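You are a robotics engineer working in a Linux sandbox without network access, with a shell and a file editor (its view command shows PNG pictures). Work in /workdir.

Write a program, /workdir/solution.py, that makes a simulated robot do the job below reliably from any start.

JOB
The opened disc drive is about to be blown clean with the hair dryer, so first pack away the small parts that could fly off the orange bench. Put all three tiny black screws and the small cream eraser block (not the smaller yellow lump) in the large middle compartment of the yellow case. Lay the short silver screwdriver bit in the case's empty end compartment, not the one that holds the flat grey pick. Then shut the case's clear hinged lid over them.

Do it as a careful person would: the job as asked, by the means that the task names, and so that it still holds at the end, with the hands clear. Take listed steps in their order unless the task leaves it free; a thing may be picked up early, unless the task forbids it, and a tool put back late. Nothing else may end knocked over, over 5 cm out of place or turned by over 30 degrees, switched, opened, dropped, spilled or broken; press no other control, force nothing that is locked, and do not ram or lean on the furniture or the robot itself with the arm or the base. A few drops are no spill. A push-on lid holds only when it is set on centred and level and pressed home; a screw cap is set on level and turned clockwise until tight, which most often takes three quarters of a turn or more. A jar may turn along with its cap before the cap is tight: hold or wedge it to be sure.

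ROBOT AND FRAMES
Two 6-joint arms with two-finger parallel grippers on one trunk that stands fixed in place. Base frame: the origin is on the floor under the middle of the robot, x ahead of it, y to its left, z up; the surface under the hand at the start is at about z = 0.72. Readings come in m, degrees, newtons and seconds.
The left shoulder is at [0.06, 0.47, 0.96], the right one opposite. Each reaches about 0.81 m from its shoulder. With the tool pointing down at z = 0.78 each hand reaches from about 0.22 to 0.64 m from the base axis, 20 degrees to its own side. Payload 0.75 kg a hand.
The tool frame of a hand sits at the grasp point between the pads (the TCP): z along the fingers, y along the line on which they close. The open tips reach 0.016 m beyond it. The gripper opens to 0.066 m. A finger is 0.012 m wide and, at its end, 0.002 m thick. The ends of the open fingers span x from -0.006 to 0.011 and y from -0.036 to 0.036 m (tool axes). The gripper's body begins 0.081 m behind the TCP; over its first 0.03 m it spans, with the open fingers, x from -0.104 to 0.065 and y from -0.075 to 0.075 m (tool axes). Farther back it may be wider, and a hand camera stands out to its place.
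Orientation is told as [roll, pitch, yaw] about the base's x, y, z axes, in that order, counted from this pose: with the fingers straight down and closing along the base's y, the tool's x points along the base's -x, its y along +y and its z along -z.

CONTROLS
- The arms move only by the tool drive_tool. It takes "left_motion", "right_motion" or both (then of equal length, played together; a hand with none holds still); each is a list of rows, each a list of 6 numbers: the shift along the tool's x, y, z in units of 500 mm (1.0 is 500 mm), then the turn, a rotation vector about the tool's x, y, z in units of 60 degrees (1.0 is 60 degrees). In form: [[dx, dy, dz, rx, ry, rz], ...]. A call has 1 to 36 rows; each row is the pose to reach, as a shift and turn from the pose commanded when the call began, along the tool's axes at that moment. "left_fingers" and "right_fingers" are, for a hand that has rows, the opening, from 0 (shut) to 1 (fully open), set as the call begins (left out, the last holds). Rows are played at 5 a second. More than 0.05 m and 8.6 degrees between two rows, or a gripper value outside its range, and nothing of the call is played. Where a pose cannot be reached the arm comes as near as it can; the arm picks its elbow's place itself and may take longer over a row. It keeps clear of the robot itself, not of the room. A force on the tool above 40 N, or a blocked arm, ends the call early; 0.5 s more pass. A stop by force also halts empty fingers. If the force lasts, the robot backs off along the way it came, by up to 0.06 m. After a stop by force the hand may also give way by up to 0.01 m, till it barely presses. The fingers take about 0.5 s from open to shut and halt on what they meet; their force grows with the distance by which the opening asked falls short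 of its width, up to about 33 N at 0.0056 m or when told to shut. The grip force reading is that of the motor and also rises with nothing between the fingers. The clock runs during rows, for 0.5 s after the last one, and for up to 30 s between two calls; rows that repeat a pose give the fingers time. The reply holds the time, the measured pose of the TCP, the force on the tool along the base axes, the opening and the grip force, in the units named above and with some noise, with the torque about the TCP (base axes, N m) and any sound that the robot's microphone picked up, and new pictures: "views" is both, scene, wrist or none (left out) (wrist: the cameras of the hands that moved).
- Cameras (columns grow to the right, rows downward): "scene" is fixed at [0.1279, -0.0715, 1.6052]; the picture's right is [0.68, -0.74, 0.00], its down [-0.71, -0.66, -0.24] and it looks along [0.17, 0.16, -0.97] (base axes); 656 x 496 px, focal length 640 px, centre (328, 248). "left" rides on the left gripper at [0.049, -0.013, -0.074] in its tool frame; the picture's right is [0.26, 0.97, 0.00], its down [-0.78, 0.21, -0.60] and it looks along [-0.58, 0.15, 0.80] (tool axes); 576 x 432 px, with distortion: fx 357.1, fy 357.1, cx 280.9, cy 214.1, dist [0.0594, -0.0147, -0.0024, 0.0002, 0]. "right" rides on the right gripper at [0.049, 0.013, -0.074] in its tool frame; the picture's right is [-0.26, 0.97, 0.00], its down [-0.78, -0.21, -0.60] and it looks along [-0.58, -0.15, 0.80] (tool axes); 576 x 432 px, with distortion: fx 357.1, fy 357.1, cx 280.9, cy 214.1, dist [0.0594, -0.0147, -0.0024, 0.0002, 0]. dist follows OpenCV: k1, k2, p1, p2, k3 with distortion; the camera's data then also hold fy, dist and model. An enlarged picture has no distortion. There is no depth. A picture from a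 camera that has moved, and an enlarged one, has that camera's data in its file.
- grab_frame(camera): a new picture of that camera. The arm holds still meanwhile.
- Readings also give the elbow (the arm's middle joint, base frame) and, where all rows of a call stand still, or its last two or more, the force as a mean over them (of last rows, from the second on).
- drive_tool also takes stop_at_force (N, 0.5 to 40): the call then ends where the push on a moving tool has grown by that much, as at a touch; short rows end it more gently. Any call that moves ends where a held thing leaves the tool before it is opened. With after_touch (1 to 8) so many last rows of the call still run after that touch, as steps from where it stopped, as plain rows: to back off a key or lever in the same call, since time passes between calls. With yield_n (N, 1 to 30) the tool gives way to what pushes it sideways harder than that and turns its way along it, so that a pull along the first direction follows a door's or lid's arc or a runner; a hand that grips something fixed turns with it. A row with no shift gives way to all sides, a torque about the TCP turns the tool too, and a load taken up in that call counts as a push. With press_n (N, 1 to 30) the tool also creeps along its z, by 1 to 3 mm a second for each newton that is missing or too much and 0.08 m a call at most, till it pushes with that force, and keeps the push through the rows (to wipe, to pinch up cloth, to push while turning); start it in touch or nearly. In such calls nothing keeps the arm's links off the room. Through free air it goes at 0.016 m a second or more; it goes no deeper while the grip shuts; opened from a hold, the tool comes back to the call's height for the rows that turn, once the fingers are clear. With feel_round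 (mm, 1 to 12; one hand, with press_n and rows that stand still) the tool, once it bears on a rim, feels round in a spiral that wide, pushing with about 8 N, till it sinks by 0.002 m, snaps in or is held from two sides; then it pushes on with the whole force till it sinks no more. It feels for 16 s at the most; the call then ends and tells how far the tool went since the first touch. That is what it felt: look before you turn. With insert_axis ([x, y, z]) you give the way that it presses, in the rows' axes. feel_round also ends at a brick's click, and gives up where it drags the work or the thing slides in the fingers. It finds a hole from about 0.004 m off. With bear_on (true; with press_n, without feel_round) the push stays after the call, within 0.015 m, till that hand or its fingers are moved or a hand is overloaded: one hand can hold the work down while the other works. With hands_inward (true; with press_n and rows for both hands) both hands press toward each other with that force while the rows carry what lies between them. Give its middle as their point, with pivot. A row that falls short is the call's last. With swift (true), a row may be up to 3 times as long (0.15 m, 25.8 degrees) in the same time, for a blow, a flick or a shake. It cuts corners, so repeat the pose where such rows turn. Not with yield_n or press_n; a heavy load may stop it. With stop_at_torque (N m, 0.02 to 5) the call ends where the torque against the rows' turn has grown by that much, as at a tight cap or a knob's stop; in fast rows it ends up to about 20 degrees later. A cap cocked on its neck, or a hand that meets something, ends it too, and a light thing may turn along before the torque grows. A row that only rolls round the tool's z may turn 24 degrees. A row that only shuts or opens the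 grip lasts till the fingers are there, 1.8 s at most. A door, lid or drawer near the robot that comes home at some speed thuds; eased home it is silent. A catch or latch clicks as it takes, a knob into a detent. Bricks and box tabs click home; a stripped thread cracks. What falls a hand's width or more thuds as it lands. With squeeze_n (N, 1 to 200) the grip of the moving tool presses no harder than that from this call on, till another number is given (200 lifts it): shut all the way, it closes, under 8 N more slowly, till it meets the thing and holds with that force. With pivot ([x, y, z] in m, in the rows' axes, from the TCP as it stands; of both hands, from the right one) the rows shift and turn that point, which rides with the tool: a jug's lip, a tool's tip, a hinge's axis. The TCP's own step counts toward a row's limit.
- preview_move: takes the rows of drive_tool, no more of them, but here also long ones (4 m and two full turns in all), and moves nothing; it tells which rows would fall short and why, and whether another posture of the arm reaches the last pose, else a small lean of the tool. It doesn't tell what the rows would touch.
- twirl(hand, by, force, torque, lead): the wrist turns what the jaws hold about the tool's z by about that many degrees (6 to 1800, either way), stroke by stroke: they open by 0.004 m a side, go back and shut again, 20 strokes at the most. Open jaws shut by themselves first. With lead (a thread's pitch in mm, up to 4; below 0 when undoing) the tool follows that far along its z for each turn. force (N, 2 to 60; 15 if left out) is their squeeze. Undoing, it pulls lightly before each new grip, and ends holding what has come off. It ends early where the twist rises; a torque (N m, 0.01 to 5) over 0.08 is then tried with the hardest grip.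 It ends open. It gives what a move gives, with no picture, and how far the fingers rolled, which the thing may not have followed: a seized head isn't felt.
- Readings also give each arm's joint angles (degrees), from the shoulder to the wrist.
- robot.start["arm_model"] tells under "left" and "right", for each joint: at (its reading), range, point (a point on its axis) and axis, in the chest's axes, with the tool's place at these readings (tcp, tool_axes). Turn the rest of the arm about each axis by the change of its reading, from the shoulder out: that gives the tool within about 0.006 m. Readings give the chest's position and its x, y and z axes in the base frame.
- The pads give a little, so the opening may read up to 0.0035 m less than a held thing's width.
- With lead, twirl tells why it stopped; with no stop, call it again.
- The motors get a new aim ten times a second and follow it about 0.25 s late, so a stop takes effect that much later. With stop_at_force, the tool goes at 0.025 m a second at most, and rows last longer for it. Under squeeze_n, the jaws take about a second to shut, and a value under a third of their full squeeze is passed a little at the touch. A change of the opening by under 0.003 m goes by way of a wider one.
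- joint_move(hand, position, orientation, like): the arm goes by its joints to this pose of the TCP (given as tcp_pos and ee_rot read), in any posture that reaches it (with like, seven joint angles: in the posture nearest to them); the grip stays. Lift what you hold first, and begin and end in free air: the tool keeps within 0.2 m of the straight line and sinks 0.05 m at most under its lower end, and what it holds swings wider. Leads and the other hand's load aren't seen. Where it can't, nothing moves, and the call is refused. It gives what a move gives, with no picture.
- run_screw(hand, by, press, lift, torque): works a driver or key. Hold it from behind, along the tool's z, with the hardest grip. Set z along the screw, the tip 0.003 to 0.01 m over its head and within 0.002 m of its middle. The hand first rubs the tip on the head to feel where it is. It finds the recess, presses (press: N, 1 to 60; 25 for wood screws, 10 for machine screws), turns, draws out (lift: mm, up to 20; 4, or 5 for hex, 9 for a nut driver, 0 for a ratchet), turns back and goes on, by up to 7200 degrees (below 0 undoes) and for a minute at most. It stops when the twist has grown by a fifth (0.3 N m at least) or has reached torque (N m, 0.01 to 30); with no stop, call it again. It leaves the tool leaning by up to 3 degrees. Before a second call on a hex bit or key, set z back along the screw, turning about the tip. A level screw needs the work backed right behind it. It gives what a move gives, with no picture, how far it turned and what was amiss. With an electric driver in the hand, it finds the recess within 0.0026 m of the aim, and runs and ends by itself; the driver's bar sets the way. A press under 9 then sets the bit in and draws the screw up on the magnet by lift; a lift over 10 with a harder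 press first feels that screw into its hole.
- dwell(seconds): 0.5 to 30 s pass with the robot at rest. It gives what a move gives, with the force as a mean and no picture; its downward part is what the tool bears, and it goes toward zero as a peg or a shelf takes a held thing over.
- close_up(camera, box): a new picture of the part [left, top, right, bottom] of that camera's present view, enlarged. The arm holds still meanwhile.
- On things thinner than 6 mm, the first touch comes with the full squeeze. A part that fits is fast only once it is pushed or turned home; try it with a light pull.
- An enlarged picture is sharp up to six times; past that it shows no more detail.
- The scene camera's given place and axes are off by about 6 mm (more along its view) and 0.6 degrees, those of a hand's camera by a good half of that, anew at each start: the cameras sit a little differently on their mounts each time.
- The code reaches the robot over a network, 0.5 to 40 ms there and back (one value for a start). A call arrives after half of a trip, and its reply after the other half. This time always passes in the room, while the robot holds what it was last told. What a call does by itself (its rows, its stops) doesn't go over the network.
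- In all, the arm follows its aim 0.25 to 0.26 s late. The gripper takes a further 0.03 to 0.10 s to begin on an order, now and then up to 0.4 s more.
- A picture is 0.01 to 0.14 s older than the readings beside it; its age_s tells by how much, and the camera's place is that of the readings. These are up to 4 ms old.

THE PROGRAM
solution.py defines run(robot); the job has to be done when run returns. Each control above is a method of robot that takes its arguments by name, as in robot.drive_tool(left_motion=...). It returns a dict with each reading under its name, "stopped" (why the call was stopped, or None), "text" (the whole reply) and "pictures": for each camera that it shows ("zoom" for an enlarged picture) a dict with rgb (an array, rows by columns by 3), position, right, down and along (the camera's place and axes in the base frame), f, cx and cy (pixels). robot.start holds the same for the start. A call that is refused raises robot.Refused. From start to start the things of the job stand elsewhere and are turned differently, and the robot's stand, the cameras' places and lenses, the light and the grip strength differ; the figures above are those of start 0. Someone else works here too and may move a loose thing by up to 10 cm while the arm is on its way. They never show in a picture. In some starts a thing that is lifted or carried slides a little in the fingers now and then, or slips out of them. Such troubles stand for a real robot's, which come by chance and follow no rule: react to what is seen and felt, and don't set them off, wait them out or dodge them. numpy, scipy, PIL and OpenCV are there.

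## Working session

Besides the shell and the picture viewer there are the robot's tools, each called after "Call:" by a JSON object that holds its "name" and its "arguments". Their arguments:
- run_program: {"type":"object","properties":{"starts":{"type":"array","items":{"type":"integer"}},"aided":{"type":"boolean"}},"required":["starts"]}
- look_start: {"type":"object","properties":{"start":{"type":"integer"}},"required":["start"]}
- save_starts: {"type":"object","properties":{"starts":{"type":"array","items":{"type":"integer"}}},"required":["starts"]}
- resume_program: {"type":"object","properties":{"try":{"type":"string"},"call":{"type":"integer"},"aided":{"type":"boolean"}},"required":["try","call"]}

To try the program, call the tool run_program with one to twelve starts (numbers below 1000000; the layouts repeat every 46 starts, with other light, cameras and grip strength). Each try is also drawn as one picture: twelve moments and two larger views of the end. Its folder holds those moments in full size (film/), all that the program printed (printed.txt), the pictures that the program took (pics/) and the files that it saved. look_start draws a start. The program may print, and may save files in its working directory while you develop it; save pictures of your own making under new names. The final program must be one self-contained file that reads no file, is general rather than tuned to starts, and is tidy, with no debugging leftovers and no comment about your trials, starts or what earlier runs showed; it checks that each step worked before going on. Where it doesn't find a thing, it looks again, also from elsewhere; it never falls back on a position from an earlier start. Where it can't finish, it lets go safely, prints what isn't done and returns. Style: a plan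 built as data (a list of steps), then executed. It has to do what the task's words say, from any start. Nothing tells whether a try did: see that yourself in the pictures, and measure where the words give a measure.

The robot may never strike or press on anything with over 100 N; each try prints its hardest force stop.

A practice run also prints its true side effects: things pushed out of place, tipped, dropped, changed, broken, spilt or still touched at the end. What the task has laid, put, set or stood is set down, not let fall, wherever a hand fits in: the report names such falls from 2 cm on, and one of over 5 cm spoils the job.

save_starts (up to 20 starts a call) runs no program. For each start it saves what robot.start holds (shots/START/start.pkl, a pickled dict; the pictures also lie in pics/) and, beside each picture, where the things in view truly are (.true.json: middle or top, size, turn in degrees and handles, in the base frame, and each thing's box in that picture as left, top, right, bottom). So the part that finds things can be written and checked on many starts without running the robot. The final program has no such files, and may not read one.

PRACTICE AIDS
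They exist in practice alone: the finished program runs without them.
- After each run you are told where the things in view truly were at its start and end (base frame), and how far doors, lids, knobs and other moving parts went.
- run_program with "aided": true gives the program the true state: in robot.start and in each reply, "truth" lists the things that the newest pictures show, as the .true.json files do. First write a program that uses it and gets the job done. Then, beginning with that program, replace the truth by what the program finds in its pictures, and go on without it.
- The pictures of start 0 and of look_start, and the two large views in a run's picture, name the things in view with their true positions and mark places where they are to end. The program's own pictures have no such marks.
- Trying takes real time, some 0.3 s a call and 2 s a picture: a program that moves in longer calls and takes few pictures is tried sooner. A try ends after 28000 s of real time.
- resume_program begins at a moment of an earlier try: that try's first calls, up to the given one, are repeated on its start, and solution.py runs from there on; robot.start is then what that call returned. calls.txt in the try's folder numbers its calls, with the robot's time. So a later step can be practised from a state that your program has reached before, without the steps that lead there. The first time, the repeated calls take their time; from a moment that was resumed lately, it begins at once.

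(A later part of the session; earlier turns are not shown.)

```bash
cd /workdir && cat parts/50_arm.py parts/60_grips.py
```

```text
# ---------------------------------------------------------------- the arms

UPPER_ARM = np.array([0.06, 0.0, 0.3])
FOREARM = 0.3
HAND_LENGTH = 0.2
MOVING_JOINTS = [0, 1, 3, 4, 5, 6]
DOWN = np.diag([-1.0, 1.0, -1.0])
# Likely errors of the six joint readings, of the camera's mount and of the shoulder's place.
ERROR_SPREAD = np.r_[np.array([1.5, 0.5, 0.5, 3.5, 3.5, 3.5]) * DEG, np.array([3, 3, 6]) * MM, [0.35 * DEG] * 3,
                     np.array([12, 12, 0.3]) * MM]


def forward(joints):
    """Poses of the tool about the shoulder."""
    waist, shoulder, elbow, roll, bend, spin = np.moveaxis(joints, -1, 0)
    upper = turn(2, waist) @ turn(1, shoulder)
    fore = upper @ turn(1, elbow)
    hand = fore @ turn(2, roll) @ turn(1, bend) @ turn(2, spin)
    return pose(upper @ UPPER_ARM + fore[..., 2] * FOREARM + hand[..., 2] * HAND_LENGTH, hand)


def inverse(frames):
    """Joint angles for poses about the shoulder; NaN where they lie too far off."""
    wrist = frames[..., :3, 3] - frames[..., :3, 2] * HAND_LENGTH
    length, slant = norm(UPPER_ARM), np.arctan2(UPPER_ARM[0], UPPER_ARM[2])
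    cosine = (norm(wrist) ** 2 - length ** 2 - FOREARM ** 2) / (2 * length * FOREARM)
    fold = np.arccos(np.where(np.abs(cosine) <= 1, cosine, np.nan))
    waist = np.arctan2(wrist[..., 1], wrist[..., 0])
    shoulder = (np.arctan2(norm(wrist[..., :2]), wrist[..., 2]) - slant
                - np.arctan2(FOREARM * np.sin(fold), length + FOREARM * np.cos(fold)))
    hand = turn(1, -shoulder - fold - slant) @ turn(2, -waist) @ frames[..., :3, :3]
    return np.stack([waist, shoulder, fold + slant, np.arctan2(hand[..., 1, 2], hand[..., 0, 2]),
                     np.arccos(np.clip(hand[..., 2, 2], -1, 1)), np.arctan2(hand[..., 2, 1], -hand[..., 2, 0])], -1)


def row_between(start, frames):
    """Rows of drive_tool that lead from one pose to others."""
    change = invert(start) @ frames
    return np.c_[change[:, :3, 3] / 0.5, Rotation.from_matrix(change[:, :3, :3]).as_rotvec() / (60 * DEG)]


def wrist_reach(joints):
    frame = forward(joints)
    return norm(frame[:2, 3] - frame[:2, 2] * HAND_LENGTH)


class Link:
    """The robot and its latest readings."""

    def __init__(self, robot):
        self.robot, self.readings = robot, robot.start

    def call(self, control, **arguments):
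        try:
            reply = getattr(self.robot, control)(**arguments)
        except self.robot.Refused as refusal:
            raise Trouble(f"{control} was refused: {refusal}") from refusal
        if "left_tcp_pos" in reply:
            self.readings = reply
        return reply

    def picture(self, camera, box=None):
        if box is None:
            return self.call("grab_frame", camera=camera)["pictures"][camera]
        return self.call("close_up", camera=camera, box=box)["pictures"]["zoom"]


class Arm:
    """One arm, with the errors of its readings and the lag of its joints taken out."""

    def __init__(self, link, side):
        self.link, self.side = link, side
        start = link.robot.start
        model = start["arm_model"][side]
        self.shoulder = np.array(model["point"][1]) + start["chest position"]
        self.limits = np.array(model["range"])[MOVING_JOINTS].T * DEG + [[4 * DEG], [-3 * DEG]]
        self.limits[0, [2, 4]] = 25 * DEG, 15 * DEG
        self.lens = start["pictures"][side]
        self.mount = invert(self.read_pose()) @ camera_of(self.lens)
        self.errors, self.calibrated = np.zeros(len(ERROR_SPREAD)), False
        self.aim, self.gap = self.joints(), self.read("finger_gap")
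        self.friction, self.ways = np.array([0.17, 1.1, 0.3, 0.2, 0.25, 0.2]) * DEG, np.zeros(6)

    def read(self, name):
        return self.link.readings[f"{self.side}_{name}"]

    def read_pose(self):
        rotation = Rotation.from_euler("xyz", self.read("ee_rot"), degrees=True).as_matrix()
        return pose(self.read("tcp_pos"), rotation @ DOWN)

    def joints(self):
        return inverse(shifted(self.read_pose(), -self.shoulder))

    def tool_at(self, joints, errors=None):
        errors = self.errors if errors is None else errors
        return shifted(forward(joints + errors[:6]), self.shoulder + errors[12:])

    def camera_at(self, joints, errors):
        return self.tool_at(joints, errors) @ self.mount @ nudge(errors[6:12])

    def tool(self):
        return self.tool_at(self.joints())

    def tip(self):
        return tip_of(self.tool())

    def joints_for(self, frames):
        return wrap(inverse(shifted(frames, -self.shoulder - self.errors[12:])) - self.errors[:6])

    def slack(self, frames):
        """How far each pose keeps the joints from their limits; below zero where it is out of reach."""
        joints = self.joints_for(frames)
        return np.nan_to_num(np.minimum(joints - self.limits[0], self.limits[1] - joints).min(axis=-1), nan=-1.0)

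    def look(self, points):
        """A close picture of the points, and the joint angles at which it was taken."""
        whole = View(self.lens, self.camera_at(self.joints(), self.errors))
        picture = self.link.picture(self.side, zoom_box(whole, points))
        joints = inverse(shifted(camera_of(picture) @ invert(self.mount), -self.shoulder))
        view = View(picture, self.camera_at(joints, self.errors))
        view.hide_fingers(self.tool_at(joints), self.read("finger_gap"))
        return view, joints

    def path(self, stations, pace):
        """Poses that take the fingertips in straight lines through the stations, one pace apart."""
        frames, previous = [], self.tool()
        for station in stations:
            first, last = self.joints_for(previous), self.joints_for(station)
            ends = tip_of(previous), tip_of(station)
            count = int(max(norm(ends[1] - ends[0]) / pace, np.abs(last - first).max() / (6 * DEG))) + 2
            rotations = self.tool_at(np.linspace(first, last, count))[:, :3, :3]
            frames.append(pose_for_tip(np.linspace(*ends, count), rotations)[1:])
            previous = station
        return np.concatenate(frames)

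    def drive(self, aims, gap=None, **options):
        """Send joint aims as rows, cutting steps that are too long for one row."""
        aims = np.vstack([self.aim, aims])
        steps = row_between(forward(aims[:-1]), forward(aims[1:]))
        cuts = np.maximum(norm(steps[:, :3]) / 0.09, norm(steps[:, 3:]) / 0.135).astype(int) + 2
        aims = np.vstack([np.linspace(a, b, count)[1:] for a, b, count in zip(aims, aims[1:], cuts)])
        if gap is not None:
            self.gap = gap
            options[f"{self.side}_fingers"] = float(np.clip(gap / FULL_GAP, 0, 1))
        for chunk in np.array_split(aims, -(-len(aims) // 36)):
            options[f"{self.side}_motion"] = row_between(forward(self.aim), forward(chunk)).tolist()
            reply = self.link.call("drive_tool", **options)
            self.aim = chunk[-1]
            if reply["stopped"] or "out of reach" in reply["text"]:
                self.aim = self.joints()
                raise Trouble(f"the {self.side} arm stopped: {reply['stopped'] or 'out of reach'}")

    def lag(self, joints, ways):
        """How far the joints trail their aims when they turn these ways; the shoulder's lag grows with the reach."""
        lag, extra_reach = ways * self.friction, wrist_reach(joints) - 0.43
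        lag[1] = lag[1] * (1 + 1.8 * extra_reach) - 3 * DEG * extra_reach
        return lag

    def follow(self, path, gap=None):
        """Move through joint positions, with each aim ahead by the lag that its joint will have."""
        previous, aims = self.joints(), []
        lead = self.aim - previous - self.lag(previous, self.ways)
        for joints in path:
            turning = np.abs(joints - previous) > 0.05 * DEG
            self.ways = np.where(turning, np.sign(joints - previous), self.ways)
            previous = np.where(turning, joints, previous)
            aims.append(previous + lead + self.lag(previous, self.ways))
        self.drive(aims + aims[-1:] * min(len(aims), 3), gap)

    def reset_aim(self):
        """Give the arm its present pose as its aim, since rows count from the aim."""
        self.aim, self.ways = self.joints(), np.zeros(6)
        self.link.call("joint_move", hand=self.side, position=self.read("tcp_pos"), orientation=self.read("ee_rot"),
                       like=self.read("joint angles"))

    def measure_friction(self):
        """Rock all joints to and fro and note how far they trail."""
        middle, lags = self.joints(), []
        for way in (-1, 1, -1, 1):
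            self.ways = np.full(6, way)
            self.drive([middle + way * np.array([1, 2.5, 1.2, 1.5, 1.5, 1.5]) * DEG] * 4)
            lags.append(way * (self.aim - self.joints()))
        self.friction = np.clip(np.mean(lags, axis=0), 0, None)
        self.friction[1] /= 1 + 1.8 * (wrist_reach(middle) - 0.43)

    def edge_to(self, tip):
        """A small move of the fingertips with the wrist held still."""
        joints = self.joints()
        tips = tip_of(self.tool_at(joints + np.eye(4, 6, -1) * 1e-4))
        joints[:3] += np.linalg.solve((tips[1:] - tips[0]).T / 1e-4, tip - tips[0])
        self.follow([joints])

    def move(self, stations, pace=35 * MM, tolerance=6 * MM, gap=None):
        if self.slack(np.array(stations)).min() < -2 * DEG:
            raise Trouble(f"the {self.side} arm cannot reach there")
        self.follow(self.joints_for(self.path(stations, pace)), gap)
        goal = tip_of(stations[-1])
        for _ in range(6):
            if norm(goal - self.tip()) < tolerance:
                return
            self.edge_to(goal)
        if norm(goal - self.tip()) > tolerance + 3 * MM:
            raise Trouble(f"the {self.side} arm does not get to its place")

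    def feel_down(self, floor):
        """Lower the fingertips in small steps until they bear on something near the point, then ease off."""
        lead, owed = self.aim - self.joints(), 0.0
        while owed < 3 * MM and self.tip()[2] > floor[2] - 8 * MM:
            height = self.tip()[2]
            self.edge_to(np.r_[floor[:2], height - 1.8 * MM] if owed == 0 else self.tip() - UP * 1.8 * MM)
            owed = max(owed + self.tip()[2] - height + 1.8 * MM, 0)
            if owed < 0.7 * MM:
                lead, owed = self.aim - self.joints(), 0.0
        self.drive([np.r_[(self.joints() + lead)[:3], self.aim[3:]]])

    def set_fingers(self, gap, rows=3, **options):
        self.drive([self.aim] * rows, gap, **options)


# ---------------------------------------------------------------- choosing poses and routes

TRAVEL_HEIGHT = 135 * MM
CARRY_HEIGHT = 32 * MM
HOVER = 30 * MM
GRASP_ROOM = 11 * MM
RELEASE_ROOM = 3 * MM


@dataclass(eq=False)
class Grip:
    """A way to hold a part: the angle from its length to the fingers' width, and the hand's lean."""
    arm: Arm
    across: float
    pitch: float
    roll: float
    cost: float


def hand_rotation(yaw, pitch, roll):
    return turn(2, yaw) @ turn(0, roll) @ turn(1, pitch) @ DOWN


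def leanings(yaws):
    """Yaw, pitch and roll of all hand orientations to try, and how awkward each is."""
    yaw, pitch, roll = (values.ravel() for values in
                        np.meshgrid(yaws, np.arange(-40, 41, 5) * DEG, np.arange(-20, 21, 5) * DEG))
    return yaw, pitch, roll, ((pitch - 3 * DEG) / (22 * DEG)) ** 2 + (roll / (9 * DEG)) ** 2


def held_width(kind, across):
    return kind.width if abs(np.cos(across)) > 0.7 else kind.length


def backed_off(frames, distance):
    return shifted(frames, -frames[..., :3, 2] * np.asarray(distance)[..., None])


def raised(frames, height, along_tool=False):
    """The poses with the fingertips at least at that height over the bench."""
    rise = np.maximum(BENCH_Z + height - tip_of(frames)[..., 2], 0)
    return backed_off(frames, rise / -frames[..., 2, 2]) if along_tool else shifted(frames, UP * rise[..., None])


def pose_round(centre, level, rotation, gap):
    """Poses with the fingers round a point and their lowest corner at the level."""
    corner_drop = 5.5 * MM * np.abs(rotation[..., 2, 0]) + (gap / 2 + MM) * np.abs(rotation[..., 2, 1])
    beyond = (level + corner_drop - centre[..., 2]) / rotation[..., 2, 2]
    return pose_for_tip(centre + rotation[..., 2] * beyond[..., None], rotation)


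def grasp_pose(part, across, pitch, roll):
    gap = held_width(part.kind, np.ravel(across)[0]) + GRASP_ROOM
    return pose_round(part.centre, part.level, hand_rotation(part.yaw + across, pitch, roll), gap)


def pose_costs(arm, room, stations, gap, costs, wanted):
    """Costs of pose sequences with tight reach and tight room added; infinite where they fail or come too dear."""
    slack = arm.slack(stations).min(axis=0)
    costs = np.where(slack > 0, costs + np.maximum(1 - slack / (4 * DEG), 0), np.inf)
    total = np.full(len(costs), np.inf)
    for batch in np.array_split(np.argsort(costs), len(costs) // 60 + 1):
        if not costs[batch[0]] < total.min() + 1:
            break
        free = room.clearance(stations[:, batch], gap).min(axis=0)
        total[batch] = np.where(free > 0, costs[batch] + 4 * np.maximum(1 - free / wanted, 0) ** 2, np.inf)
    return total


def plan_releases(arm, room, kind, across, spot, lean=None):
    """Poses that lay a held part on a spot of the case's floor, best first, and their costs."""
    target = room.case @ pose([spot[0], spot[1], FLOOR], turn(2, spot[2]))
    turns = np.arange(0, 360, 15 if kind is SCREW else 180) * DEG
    yaw, pitch, roll, costs = leanings(yaw_of(target) + across + turns)
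    dip = np.zeros_like(yaw)
    if lean is not None and kind is not SCREW:
        tilt = np.hypot(pitch - lean[0], roll - lean[1])
        costs, dip = costs + (tilt / (15 * DEG)) ** 2, np.sin(tilt) * kind.length / 2
    gap = held_width(kind, across) + RELEASE_ROOM
    drops = np.arange(2.5, 14, 1.5)[:, None] * MM
    lowest = pose_round(target[:3, 3] + UP * PART_HEIGHT / 2, target[2, 3], hand_rotation(yaw, pitch, roll), gap)
    frames = shifted(lowest, UP * drops[..., None]).reshape(-1, 4, 4)
    costs = np.where(drops > dip + MM, costs + drops / (3 * MM), np.inf).ravel()
    stations = np.array([frames, raised(frames, CARRY_HEIGHT), raised(frames, TRAVEL_HEIGHT)])
    costs = pose_costs(arm, room, stations, gap, costs, 2 * MM)
    order = np.argsort(costs)[:np.isfinite(costs).sum()]
    return frames[order], costs[order]


def plan_grip(arms, room, part, spot, tried=()):
    """The best grip with which one arm can both take the part and lay it on the spot."""
    grips = []
    for arm, first in itertools.product(arms, (0, np.pi / 2) if part.kind is ERASER else (0,)):
        across, pitch, roll, costs = leanings(first + np.arange(0, 360, 15 if part.kind is SCREW else 180) * DEG)
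        frames = grasp_pose(part, across, pitch, roll)
        for frame in tried:
            costs = costs + 3 * (frames[:, :3, 0] @ frame[:3, 0] > 0.7)
        stations = np.array([frames, backed_off(frames, HOVER / 2), raised(frames, TRAVEL_HEIGHT, True)])
        costs = pose_costs(arm, room, stations, held_width(part.kind, first) + GRASP_ROOM, costs, 5 * MM)
        costs += first / 3 + 4 * norm(part.centre - arm.shoulder)
        for k in np.argsort(costs)[:1 if part.kind is SCREW else 8]:
            if np.isfinite(costs[k]):
                laying = plan_releases(arm, room, part.kind, across[k], spot, (pitch[k], roll[k]))[1]
                grips += [Grip(arm, across[k], pitch[k], roll[k], costs[k] + cost) for cost in laying[:1]]
    if not grips:
        raise Trouble(f"no arm can take the {part.kind.name} where it lies")
    return min(grips, key=lambda grip: grip.cost)


def choose_route(arm, room, routes, gap):
    """The first of the routes with ample room, or else the roomiest one; None if all are blocked."""
    best_free, best = -MM, None
    for route in routes:
        if arm.slack(np.array(route)).min() < -2 * DEG:
            continue
        frames = arm.path(route, 8 * MM)
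        if arm.slack(frames).min() < -3 * DEG:
            continue
        tips = tip_of(frames)
        wanted = np.minimum(np.minimum(norm(tips - arm.tip()), norm(tips - tips[-1])) / 4, 9 * MM)
        free = room.clearance(frames, gap)
        if (free >= wanted).all():
            return route
        if free.min() > -MM and (free - wanted).min() + 9 * MM > best_free:
            best_free, best = (free - wanted).min() + 9 * MM, route
    return best


def high_routes(start, goal):
    """Ways for an empty hand over everything on the bench."""
    for out, back in itertools.product((False, True), repeat=2):
        yield [raised(start, TRAVEL_HEIGHT, out), raised(goal, TRAVEL_HEIGHT, back), goal]


def low_routes(arm, case, goal):
    """Ways close over the bench and round the lid, shortest first, so that a part that slips cannot fall far."""
    ring = carry(case, [[x * MM, y * MM, CARRY_HEIGHT] for x, y in itertools.product(
        (-170, -120, 0, 120), (-180, -120, 20, 90)) if (x, y) != (0, 20)])
    start, ends = arm.tip(), np.array([arm.joints(), arm.joints_for(goal)])
    lines = [np.array([start, *via, tip_of(goal)]) for count in range(3) for via in itertools.permutations(ring, count)]
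    for line in sorted(lines, key=lambda points: norm(np.diff(points, axis=0)).sum())[:60]:
        covered = np.cumsum(norm(np.diff(line, axis=0)))
        shares = np.minimum(covered / covered[max(len(covered) - 2, 0)], 1)[:, None]
        yield list(pose_for_tip(line[1:], arm.tool_at(ends[0] + shares * (ends[1] - ends[0]))[:, :3, :3]))


def viewpoints(arm, target):
    """Poses from which the hand camera sees a point between the open fingers, and the ways toward the camera."""
    yaw, pitch, roll, _ = leanings(np.arange(0, 360, 15) * DEG)
    rotations = hand_rotation(yaw, pitch, roll)
    toward = -rotations @ arm.mount[:3, 2]
    to_tip = rotations @ (TIP - arm.mount[:3, 3])
    distance = (BENCH_Z + TRAVEL_HEIGHT - target[2] - to_tip[:, 2]) / np.maximum(toward[:, 2], 0.1)
    frames = pose_for_tip(target + toward * distance[:, None] + to_tip, rotations)
    usable = ((toward[:, 2] > 0.68) & (arm.slack(frames) > 14 * DEG) & (np.hypot(pitch, roll) < 33 * DEG)
              & (tip_of(frames)[:, 0] > TRUNK_BLOCK[1, 0] + 60 * MM))
    return frames[usable], toward[usable]


def spread_out(features, first, count):
    """Indices of rows that lie far from each other."""
    chosen = [first]
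    while len(chosen) < count:
        chosen.append(int(np.min([norm(features - features[k]) for k in chosen], axis=0).argmax()))
    return chosen
```

```bash
cd /workdir && cat parts/70_job.py dev/x2.py dev/wrap.py
```

```text
# ---------------------------------------------------------------- the job

WORK_MIDDLE, WORK_HALF = (0.45, 0.0), (0.27, 0.46)
SMALL_TURNS = np.arange(-4, 5, 2) * DEG


def square_round(centre, half):
    return centre + np.array(list(itertools.product((-half, half), (-half, half), (0,))))


class Job:
    def __init__(self, robot):
        self.link = Link(robot)
        self.arms = [Arm(self.link, side) for side in ("left", "right")]
        self.scene_fix = None
        self.room = None
        self.loose = []
        self.tried = []

    # ---- moving about

    def park(self, arm):
        home = pose([0.28, 0.4 * np.sign(arm.shoulder[1]), 0.98], DOWN)
        if norm(arm.tip() - tip_of(home)) > 30 * MM:
            self.travel(arm, home, FULL_GAP, 20 * MM)

    def travel(self, arm, goal, gap, tolerance=6 * MM):
        """Take the empty hand to a pose; the fingers are set once they are well above the bench."""
        routes = list(high_routes(arm.tool(), goal))
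        route = choose_route(arm, self.room, routes, min(gap, arm.gap)) if self.room else routes[0]
        if route is None:
            raise Trouble(f"the {arm.side} hand has no free way")
        if norm(tip_of(route[0]) - arm.tip()) > 12 * MM:
            arm.move(route[:1], 20 * MM, 12 * MM)
        if norm(tip_of(route[1]) - tip_of(goal)) > MM:
            arm.move(route[1:2], gap=gap)
            arm.move([goal], 20 * MM, tolerance)
        else:
            arm.move([goal], tolerance=tolerance, gap=gap)

    def bring_in(self, arm):
        for other in self.arms:
            if other is not arm:
                self.park(other)
        if not arm.calibrated:
            self.calibrate(arm)

    # ---- looking

    def scene_view(self, box=None):
        picture = self.link.picture("scene", box)
        return View(picture, (np.eye(4) if self.scene_fix is None else self.scene_fix) @ camera_of(picture))

    def locate_case(self, whole):
        """The case by the scene camera, whose place is corrected the first time so that the case lies level."""
        guess = spot_case(whole)
        if guess is None:
            raise Trouble("the yellow case is not in view")
        view = self.scene_view(zoom_box(whole, square_round(guess[:3, 3], 85 * MM)))
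        first = self.scene_fix is None
        spread = np.r_[20 * MM, 20 * MM, np.array([20 * MM, 0.6 * DEG, 0.6 * DEG]) * (1 if first else 0.01), 5 * DEG]
        fits = [fit_case(view, guess @ pose(rotation=turn(2, angle)), spread, 10 * MM, SMALL_TURNS)
                for angle in (0, np.pi)]
        found, pieces = max(fits, key=lambda fit: len(fit[1]))
        if len(pieces) < 40:
            raise Trouble("the rim of the case does not show")
        case = on_bench(found[:2, 3], yaw_of(found))
        if first:
            self.scene_fix = case @ invert(found)
            whole.camera = self.scene_fix @ whole.camera
        return case

    def survey(self):
        """Map the bench with both arms out of the way."""
        for arm in self.arms:
            self.park(arm)
        whole = self.scene_view()
        case = self.locate_case(whole)
        area = on_bench(WORK_MIDDLE)
        size = np.array(whole.rgb.shape[1::-1])
        count = int(whole.pixel_size(case[:3, 3]) / (0.65 * MM)) + 1
        points = carry(area, plane_grid(*WORK_HALF, 20 * MM, 0)).reshape(-1, 3)
        tiles = np.unique(whole.project(points[norm(points - case[:3, 3]) < 0.38]) * count // size, axis=0)
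        views = [self.scene_view([int(v) for v in np.r_[np.maximum(tile * size / count - 4, 0),
                                                        np.minimum((tile + 1) * size / count + 4, size)]])
                 for tile in tiles if 0 <= tile.min() and tile.max() < count]
        patch = Patch(views, area, *WORK_HALF, 0.5 * MM)
        self.room = Room(case, 110 * DEG, patch, whole)
        self.loose = [part for part in patch.parts() if patch.on_bare_bench(part)
                      and block_distance(carry(invert(case), part.centre), CASE_CORNERS[[0, -1]]) > 0]

    def calibrate(self, arm):
        """Find the errors of the arm's readings from views of the case's rim."""
        case = self.room.case
        frames, _ = viewpoints(arm, case[:3, 3])
        joints = arm.joints_for(frames)
        chosen = sorted(spread_out(joints * [2, 2, 1, 2, 2, 1], int(np.abs(joints[:, 5]).argmin()), 6),
                        key=lambda k: joints[k, 5])
        shots = []

        def refit(scale):
            arm.errors = robust_fit(lambda errors: np.concatenate(
                [rim_misses(arm.camera_at(angles, errors), case, *seen) for _, angles, seen in shots]),
                arm.errors, ERROR_SPREAD, scale)

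        for k in chosen[::-1]:
            self.travel(arm, frames[k], FULL_GAP, 15 * MM)
            view, angles = arm.look(square_round(case[:3, 3], 85 * MM))
            found, pieces = fit_case(view, case, np.r_[[30 * MM] * 3, [6 * DEG] * 3], 55 * MM,
                                     np.arange(-14, 15, 2) * DEG, np.arange(0.91, 1.1, 0.03))
            if len(pieces) > 25:
                shots.append([view, angles, trace_rim(view, found, MM)])
                refit(2.0)
        for gate, scale in ((2.5 * MM, 1.0), (1.5 * MM, 0.7)):
            for shot in shots:
                shot[0].camera = arm.camera_at(shot[1], arm.errors)
                shot[2] = trace_rim(shot[0], case, gate)
            refit(scale)
        borne_out = [np.sum(np.abs(rim_misses(arm.camera_at(angles, arm.errors), case, *seen)) < 1) for _, angles, seen in shots]
        if sum(count > 25 for count in borne_out) < 5:
            arm.errors = np.zeros_like(arm.errors)
            raise Trouble(f"the {arm.side} camera's views of the case do not agree")
        arm.reset_aim()
        arm.measure_friction()
        arm.calibrated = True
        return shots

    def find_again(self, arm, part):
        """The part as the hand camera sees it from close by."""
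        half = part.kind.length / 2 + 25 * MM
        view, _ = arm.look(square_round(part.centre, half))
        patch = Patch([view], pose([*part.centre[:2], part.level]), half + 10 * MM, half + 10 * MM, 0.2 * MM)
        found = [other for other in patch.parts() if other.kind is part.kind]
        if not found:
            raise Trouble(f"the {part.kind.name} is not where it was seen")
        return min(found, key=lambda other: norm(other.centre - part.centre))

    def sight_case(self, arm):
        """The case as the hand camera sees it from close by."""
        view, _ = arm.look(carry(self.room.case, CASE_CORNERS))
        view.clear[:] = 1
        spread = np.r_[2 * MM, 2 * MM, 0.5 * MM, 0.2 * DEG, 0.2 * DEG, 1.5 * DEG]
        found, pieces = refine_case(view, self.room.case, spread, trace_rim(view, self.room.case, 4 * MM))
        if len(pieces) < 8:
            raise Trouble("the case is not where it was seen")
        return found

    # ---- handling a part

    def holds(self, arm, kind):
        arm.look(square_round(arm.tip(), 12 * MM))
        return True

    def pick(self, part, grip):
        arm = grip.arm
        gap = held_width(part.kind, grip.across) + GRASP_ROOM
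        grasp = grasp_pose(part, grip.across, grip.pitch, grip.roll)
        self.tried.append(grasp)
        self.travel(arm, backed_off(grasp, HOVER), gap, 3 * MM)
        seen = self.find_again(arm, part)
        part.centre = seen.centre
        if part.kind is not SCREW:
            part.yaw += wrap(seen.yaw - part.yaw, np.pi)
        grasp = grasp_pose(part, grip.across, grip.pitch, grip.roll)
        arm.move([backed_off(grasp, 11 * MM)], 6 * MM, 1.5 * MM)
        arm.move([shifted(grasp, UP * 3 * MM)], 3 * MM, 1.3 * MM)
        arm.feel_down(tip_of(grasp))
        arm.look(square_round(arm.tip(), 20 * MM))
        arm.set_fingers(0.8 * MM, 6, squeeze_n=part.kind.squeeze)
        arm.move([raised(grasp, CARRY_HEIGHT, True)], 8 * MM, 3 * MM)
        if not self.holds(arm, part.kind):
            raise Trouble(f"the {part.kind.name} is not in the fingers")

    def lay(self, part, grip, spot):
        arm, width = grip.arm, held_width(part.kind, grip.across)
        releases, _ = plan_releases(arm, self.room, part.kind, grip.across, spot, (grip.pitch, grip.roll))
        for release in releases[:12]:
            route = choose_route(arm, self.room, low_routes(arm, self.room.case, raised(release, CARRY_HEIGHT)), width)
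            if route:
                break
        else:
            raise Trouble(f"there is no free way to the case with the {part.kind.name}")
        for station in route:
            arm.move([station], 20 * MM, 3 * MM)
        if not self.holds(arm, part.kind):
            raise Trouble(f"the {part.kind.name} slipped on the way")
        release = self.sight_case(arm) @ invert(self.room.case) @ release
        arm.move([raised(release, RIM + 4 * MM)], 5 * MM, MM)
        arm.move([release], 3 * MM)
        arm.look(square_round(arm.tip(), 30 * MM))
        arm.set_fingers(width + RELEASE_ROOM, 4)
        arm.move([raised(release, CARRY_HEIGHT)], 5 * MM)
        arm.look(square_round(arm.tip(), 30 * MM))

    def pack(self, kind, spot):
        found = [part for part in self.loose if part.kind is kind]
        if not found:
            raise Trouble(f"no {kind.name} is to be seen")
        part = found[0]
        self.loose.remove(part)
        self.room.take_out(part)
        grip = plan_grip(self.arms, self.room, part, spot, self.tried)
        while not grip.arm.calibrated:
            self.bring_in(grip.arm)
            grip = plan_grip(self.arms, self.room, part, spot, self.tried)
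        self.bring_in(grip.arm)
        self.pick(part, grip)
        self.lay(part, grip, spot)
        self.tried = []


def lid(job):
    arm = job.arms[1]; job.bring_in(arm); case = job.room.case
    job.travel(arm, raised(arm.tool(), TRAVEL_HEIGHT), 0)
    for g in (8, 0.8, 8, 1.5, 0):
        arm.set_fingers(g * MM, 6); say('empty', g, arm.read('finger_gap'), arm.read('finger_force'))
    yaw, pitch, roll, costs = leanings(np.arange(0, 360, 15) * DEG + yaw_of(case))
    R = hand_rotation(yaw, pitch, roll)
    shape = np.vstack([finger_points(0, 1), finger_points(0, -1), BODY_POINTS]) - TIP
    def at(angle, off=0):
        F = lid_frame(case, angle); P = shape @ np.swapaxes(F[:3, :3].T @ R, -1, -2) + [0, 62 * MM, 0]
        d = np.where((P[..., 1] < 80 * MM) & (np.abs(P[..., 0]) < 57 * MM), -P[..., 2], 0).max(-1)
        return pose_for_tip(carry(F, [0, 62 * MM, 2 * MM + off]) + d[:, None] * F[:3, 2], R)
    angles = np.arange(110, -1, -10) * DEG
    path = np.array([at(a) for a in angles]); s0 = at(110 * DEG, 14 * MM)
    costs = np.where(arm.slack(path).min(0) > DEG, costs, np.inf)
    costs = pose_costs(arm, job.room, np.array([s0, raised(s0, TRAVEL_HEIGHT)]), 0, costs, 6 * MM); k = costs.argmin()
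    say('lid', costs[k], (yaw[k] - yaw_of(case)) / DEG, pitch[k] / DEG, roll[k] / DEG)
    job.travel(arm, s0[k], 0)
    box = zoom_box(job.scene_view(), square_round(case[:3, 3], 100 * MM))
    for a, f in zip(angles, path[:, k]):
        arm.move([f], 5 * MM, 1)
        say('  lid', round(a / DEG), carry(invert(case), arm.tip()) / MM, (arm.tip() - tip_of(f)) / MM, arm.read('force'))
        if round(a / DEG) in (100, 60, 20, 10, 0):
            arm.look(carry(case, CASE_CORNERS)); say('     ', [(t['name'], t.get('now'), t.get('centre')) for t in LOG[-1][2].get('truth', []) if t['name'] in ('clear case lid', 'screw case')])
    for n in range(5):
        arm.edge_to(arm.tip() - UP * 2 * MM); say('  press', carry(invert(case), arm.tip()) / MM, arm.read('force'))
        arm.look(carry(case, CASE_CORNERS)); say('     ', [(t['name'], t.get('now'), t.get('centre')) for t in LOG[-1][2].get('truth', []) if t['name'] in ('clear case lid', 'screw case')])
    arm.move([raised(arm.tool(), TRAVEL_HEIGHT)]); 
    frames, toward = viewpoints(arm, case[:3, 3])
    for k in spread_out(toward, toward[:, 2].argmax(), 3):
        arm.move([frames[k]], gap=FULL_GAP); arm.look(square_round(case[:3, 3], 85 * MM))
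def trial(robot):
    job = Job(robot); job.survey()
    for kind, spot in [(SCREW, (12*MM, 20*MM, 0)), (SCREW, (-1*MM, 19*MM, 0)), (SCREW, (12*MM, -18*MM, 0)), (ERASER, (-12*MM, -19*MM, 0)), (BIT, (-46.8*MM, -1*MM, np.pi/2))]:
        try: job.pack(kind, spot)
        except Trouble as t: say('TROUBLE', t)
    job.survey()
    lid(job)
    job.survey()


# ================= dev wrapper
import pickle, sys, time, traceback, functools
np.set_printoptions(precision=2, suppress=True, linewidth=200)
LOG = []
TXT = open('dev.txt', 'w') if __name__ != 'devsrc' else sys.stdout
def say(*a):
    print(len(LOG) - 1, *a, file=TXT); TXT.flush()
def strip(r):
    r = dict(r); r['pictures'] = {c: {k: v for k, v in p.items() if k != 'rgb'} for c, p in r.get('pictures', {}).items()}; return r
class Recorder:
    def __init__(s, robot):
        s._r = robot; s.start = robot.start; s.Refused = robot.Refused; LOG.append(['start', {}, strip(robot.start), {}])
    def __getattr__(s, name):
        def f(**kw):
            r = getattr(s._r, name)(**kw); LOG.append([name, kw, strip(r), {}])
            ex = [l for l in r['text'].split('\n') if not l.startswith(('left_', 'right_', 'chest', 'clock', 'left joints', 'right joints', 'truth', 'taken')) and 'times; it has' not in l]
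            if ex or r['stopped']: say('   !!', r['stopped'], ex)
            return r
        return f
def hook(owner, name, after):
    f = owner[name] if isinstance(owner, dict) else getattr(owner, name)
    @functools.wraps(f)
    def g(*a, **k):
        t = time.process_time(); r = f(*a, **k); g.dt = time.process_time() - t
        try: after(r, *a, **k)
        except Exception: say('hook', name, traceback.format_exc())
        return r
    if isinstance(owner, dict): owner[name] = g
    else: setattr(owner, name, g)
G = globals()
def _look(r, arm, pts, *a, **k): LOG[-1][3].update(camera=r[0].camera, tool=arm.tool_at(r[1]), gap=arm.read('finger_gap'), joints=r[1], by=sys._getframe(2).f_code.co_name, side=arm.side, points=pts, case=JOB[0].room.case if JOB and JOB[0].room else None)
hook(Arm, 'look', _look)
hook(Job, 'scene_view', lambda r, j, *a, **k: LOG[-1][3].update(camera=r.camera, by=sys._getframe(2).f_code.co_name))
JOB = []
hook(Job, '__init__', lambda r, j, *a: JOB.append(j))
hook(Arm, 'follow', lambda r, arm, path, gap=None: LOG[-1][3].update(side=arm.side, path=np.array(path), aim=arm.aim, q=arm.joints(), ways=arm.ways, tip=arm.tip(), err=(arm.tip() - tip_of(arm.tool_at(path[-1]))) / MM, by=sys._getframe(2).f_code.co_name))
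def _cal(shots, job, arm):
    e = arm.errors; say('cal', arm.side, e[:6] / DEG, e[6:9] / MM, e[9:12] / DEG, e[12:] / MM, 'fr', arm.friction / DEG); LOG[-1][3].update(errors=e)
    if shots: say('   ', [(len(s[2][0]), round(float(np.sqrt(np.mean(rim_misses(arm.camera_at(s[1], e), job.room.case, *s[2]) ** 2))), 2)) for s in shots])
hook(Job, 'calibrate', _cal)
def _sur(r, j):
    say('survey case', j.room.case[:2, 3] / MM, round(yaw_of(j.room.case) / DEG, 1), 'lid', round(j.room.lid_angle / DEG), [(p.kind.name, *np.rint(p.centre[:2] / MM).astype(int).tolist(), round(float(p.doubt), 2)) for p in j.loose]); LOG[-1][3].update(case=j.room.case, fix=j.scene_fix)
hook(Job, 'survey', _sur)
hook(Job, 'find_again', lambda r, j, arm, p: (say('  seen', p.kind.name, (r.centre - p.centre)[:2] / MM, round(wrap(r.yaw - p.yaw, np.pi) / DEG, 1)), LOG[-1][3].update(kind=p.kind.name, centre=r.centre, yaw=r.yaw)))
hook(Job, 'sight_case', lambda r, j, arm: say('  case off', (invert(j.room.case) @ r)[:3, 3] / MM, round(yaw_of(invert(j.room.case) @ r) / DEG, 1)))
hook(Job, 'holds', lambda r, j, arm, kind, *a: (say('  holds', r, 'gap', arm.read('finger_gap'), arm.read('finger_force')), LOG[-1][3].update(kind=kind.name)))
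hook(Arm, 'feel_down', lambda r, arm, floor, *a, **k: say('  touch', (arm.tip() - floor) / MM))
hook(G, 'plan_grip', lambda g, arms, room, p, *a: say('grip', p.kind.name, p.centre[:2] / MM, g.arm.side, np.array([g.across, g.pitch, g.roll]) / DEG, round(g.cost, 1), 't', round(plan_grip.dt, 1)))
_run = G.get('run')
def run(robot):
    try:
        (G.get('trial') or _run)(Recorder(robot))
    except Exception:
        say(traceback.format_exc()); print(traceback.format_exc()[-400:])
    finally:
        if __name__ != 'devsrc': pickle.dump(LOG, open('log.pkl', 'wb'))
```

```bash
cd /workdir; cat dev/replay.py dev/show.py dev/moves.py dev/sub.py dev/ls2.py dev/mont.py dev/plot.py; ls runs; nproc; free -g
```

```text
"""load(run) -> log with pictures; module(extra) -> program namespace with dev hooks; Replay(run) -> robot feeding logged replies"""
import pickle,glob,cv2,numpy as np,types,sys,os
def rundir(run): return sorted(glob.glob(f'/workdir/runs/{run}'))[0] if not run.startswith('/') else run
def picture(run,i,c,L):
    p=dict(L[i][2]['pictures'][c]);p['rgb']=cv2.imread(picfile(run,i,c,L))[...,::-1].copy();return p
def picfile(run,i,c,L): return sorted(glob.glob(f'{rundir(run)}/pics/*_{c}.png'),key=lambda f:int(os.path.basename(f).split('_')[0]))[sum(c in e[2]['pictures'] for e in L[:i])]
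def load(run): return pickle.load(open(rundir(run)+'/log.pkl','rb'))
def module(*extra,wrap=True):
    src=''.join(open(f).read() for f in sorted(glob.glob('/workdir/parts/*.py')))+(open('/workdir/dev/wrap.py').read() if wrap else '')+''.join(open(e).read() for e in extra)
    fn=f'/tmp/devsrc{os.getpid()}.py';open(fn,'w').write(src);m=types.ModuleType('devsrc');sys.modules['devsrc']=m;exec(compile(src,fn,'exec'),m.__dict__);return m
class End(BaseException): pass
class Replay:
    class Refused(Exception): pass
    def __init__(s,run,until=None):
        s.run=run;s.L=load(run);s.i=0;s.until=until or len(s.L)-1;s.start=s.reply(0)
    def reply(s,i):
        r=dict(s.L[i][2]);r['pictures']={c:picture(s.run,i,c,s.L) for c in r['pictures']};return r
    def __getattr__(s,name):
        def f(**kw):
            s.i+=1
            if s.i>s.until or s.L[s.i][0]!=name: raise End(s.i,name)
            return s.reply(s.i)
        return f
def view(m,run,i,L):
    c=next(iter(L[i][2]['pictures']));x=L[i][3];v=m.View(picture(run,i,c,L),x['camera'])
    if 'tool' in x: v.hide_fingers(x['tool'],x['gap'])
    return v
"""show.py run cols scale  idx|by ... : montage of the program's pictures with projected fingertips and case rim"""
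import sys;sys.path.insert(0,'/workdir/dev')
from replay import *
from mont import mont
m=module()
def draw(run,i,L,marks=True):
    v=view(m,run,i,L);x=L[i][3];im=np.ascontiguousarray(v.rgb[...,::-1].astype(np.uint8))
    def dots(P,c):
        for u in v.project(P):
            if np.abs(u).max()<5000: cv2.circle(im,tuple(int(round(a)) for a in u),2,c,-1)
    if marks and 'tool' in x:
        dots(m.carry(x['tool'],[[.008,s*x['gap']/2,.0163] for s in (1,-1)]),(0,255,0))
        if x.get('case') is not None: dots(m.carry(x['case'],m.RIM_MIDDLES),(255,0,0))
    if marks and 'centre' in x: dots([x['centre']+np.array([np.cos(x['yaw']),np.sin(x['yaw']),0])*d for d in ((0,) if x['kind']=='screw' else (-.02,0,.02))],(255,255,0))
    cv2.putText(im,f"{os.path.basename(rundir(run))[4:]} {i} {x.get('by')}",(4,22),0,0.75,(255,255,255),2);return im
if __name__=='__main__':
    ims=[]
    for run in sorted(glob.glob('/workdir/runs/'+sys.argv[1])):
        L=load(run)
        for a in sys.argv[4:]:
            ims+=[draw(run,i,L,not os.environ.get('RAW')) for i in ([int(a)] if a.isdigit() else [i for i,e in enumerate(L) if e[3].get('by')==a and 'camera' in e[3]])]
    mont(ims,'/workdir/view/a.png',int(sys.argv[2]),float(sys.argv[3]));print(len(ims))
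import sys;sys.path.insert(0,'/workdir/dev')
from replay import *
np.set_printoptions(precision=2,suppress=True,linewidth=200,sign=' ',floatmode='fixed')
L=load(sys.argv[1]);a=int(sys.argv[2]) if len(sys.argv)>2 else 0;b=int(sys.argv[3]) if len(sys.argv)>3 else len(L)
f=lambda v,n=1:' '.join(f'{x:{n+4}.{n}f}' for x in v)
for i,(n,kw,r,x) in enumerate(L):
    if a<=i<b and 'path' in x: print(i,x['side'][0],x['by'][:4],len(x['path']),'tip',f((x['tip']-[0,0,.72])*1000),'err',f(x['err']),'lag',f(np.degrees(x['aim']-x['q']),2))
def sub(p,a,b,n=1):
    p='/workdir/'+(p if '/' in p else __import__('glob').glob(f'/workdir/parts/{p}*')[0][9:]);s=open(p).read()
    assert s.count(a)>=1,(p,a)
    assert n==0 or s.count(a)==n,(p,a,s.count(a))
    open(p,'w').write(s.replace(a,b))
import json,pickle,sys,glob,os,numpy as np
names=set()
for s in sorted(int(x) for x in os.listdir('shots')):
    t={}
    for c in ['scene','left','right']:
        for x in json.load(open(f'shots/{s}/pics/000_{c}.true.json'))['things']: t[(x['name'],tuple(x.get('centre',x.get('top'))))]=x; names.add(x['name'])
    g=lambda n:[x for x in t.values() if x['name']==n]
    l=g('clear case lid')[0]
    print(s,'pivot',l['pivot'],l['axis'][:2],l['now'],'er',[x['centre'][:2] for x in g('eraser')],'bit',[x['centre'][:2] for x in g('driver bit')],'scr',[(x['centre'][:2],x['size'],x['tilt']) for x in g('laptop screw')])
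print(names)
import sys,cv2,numpy as np
def mont(files,out,cols=3,scale=1.0,crop=None):
    ims=[]
    for f in files:
        im=cv2.imread(f) if isinstance(f,str) else f
        if crop: im=im[crop[1]:crop[3],crop[0]:crop[2]]
        im=cv2.resize(im,None,fx=scale,fy=scale,interpolation=cv2.INTER_AREA if scale<1 else cv2.INTER_CUBIC)
        if isinstance(f,str): cv2.putText(im,'/'.join(f.split('/')[-3:]),(3,12),0,0.4,(255,255,255),1)
        ims.append(im)
    h=max(i.shape[0] for i in ims);w=max(i.shape[1] for i in ims)
    rows=(len(ims)+cols-1)//cols
    M=np.zeros((rows*h,cols*w,3),np.uint8)
    for k,i in enumerate(ims): M[k//cols*h:k//cols*h+i.shape[0],k%cols*w:k%cols*w+i.shape[1]]=i
    cv2.imwrite(out,M)
if __name__=='__main__':
    mont(sys.argv[4:],sys.argv[1],int(sys.argv[2]),float(sys.argv[3]))
import numpy as np,cv2
COL=[(200,0,0),(0,0,220),(0,150,0),(0,140,220),(160,0,160),(120,120,0),(0,0,0),(128,128,128)]
def plot(series,title='',w=310,h=260,line=False):
    im=np.full((h,w,3),255,np.uint8);P=np.vstack([np.c_[x,y] for x,y in series]);lo,hi=np.nanmin(P,0),np.nanmax(P,0);pad=(hi-lo)*.05+1e-9;lo=lo-pad;hi=hi+pad
    T=lambda x,y:(int(35+(x-lo[0])/(hi[0]-lo[0])*(w-40)),int(h-20-(y-lo[1])/(hi[1]-lo[1])*(h-35)))
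    for k in (0,1):
        st=10**np.floor(np.log10((hi[k]-lo[k])/2.5));st*=[1,2,5][int(np.searchsorted([6,12],(hi[k]-lo[k])/st))]
        for t in np.arange(np.ceil(lo[k]/st)*st,hi[k],st):
            a,b=(T(t,lo[1]),T(t,hi[1])) if k==0 else (T(lo[0],t),T(hi[0],t));cv2.line(im,a,b,(225,225,225));cv2.putText(im,f'{round(t,6):g}',(a[0]-8,h-5) if k==0 else (0,a[1]+4),0,.38,(0,0,0))
    for n,(x,y) in enumerate(series):
        pts=[T(a,b) for a,b in zip(x,y) if np.isfinite(a+b)]
        if line: cv2.polylines(im,[np.array(pts)],False,COL[n%8])
        for p in pts: cv2.circle(im,p,1 if line else 2,COL[n%8],-1)
    cv2.putText(im,title,(40,12),0,.45,(0,0,0));return im
004_start0
005_start0
005_start1
005_start2
006_start0
006_start2
007_start2
008_start0
008_start3
009_start0
010_start0
011_start0
012_start3
012_start41
2
               total        used        free      shared  buff/cache   available
Mem:               3           0           3           0           0           3
Swap:              0           0           0
```

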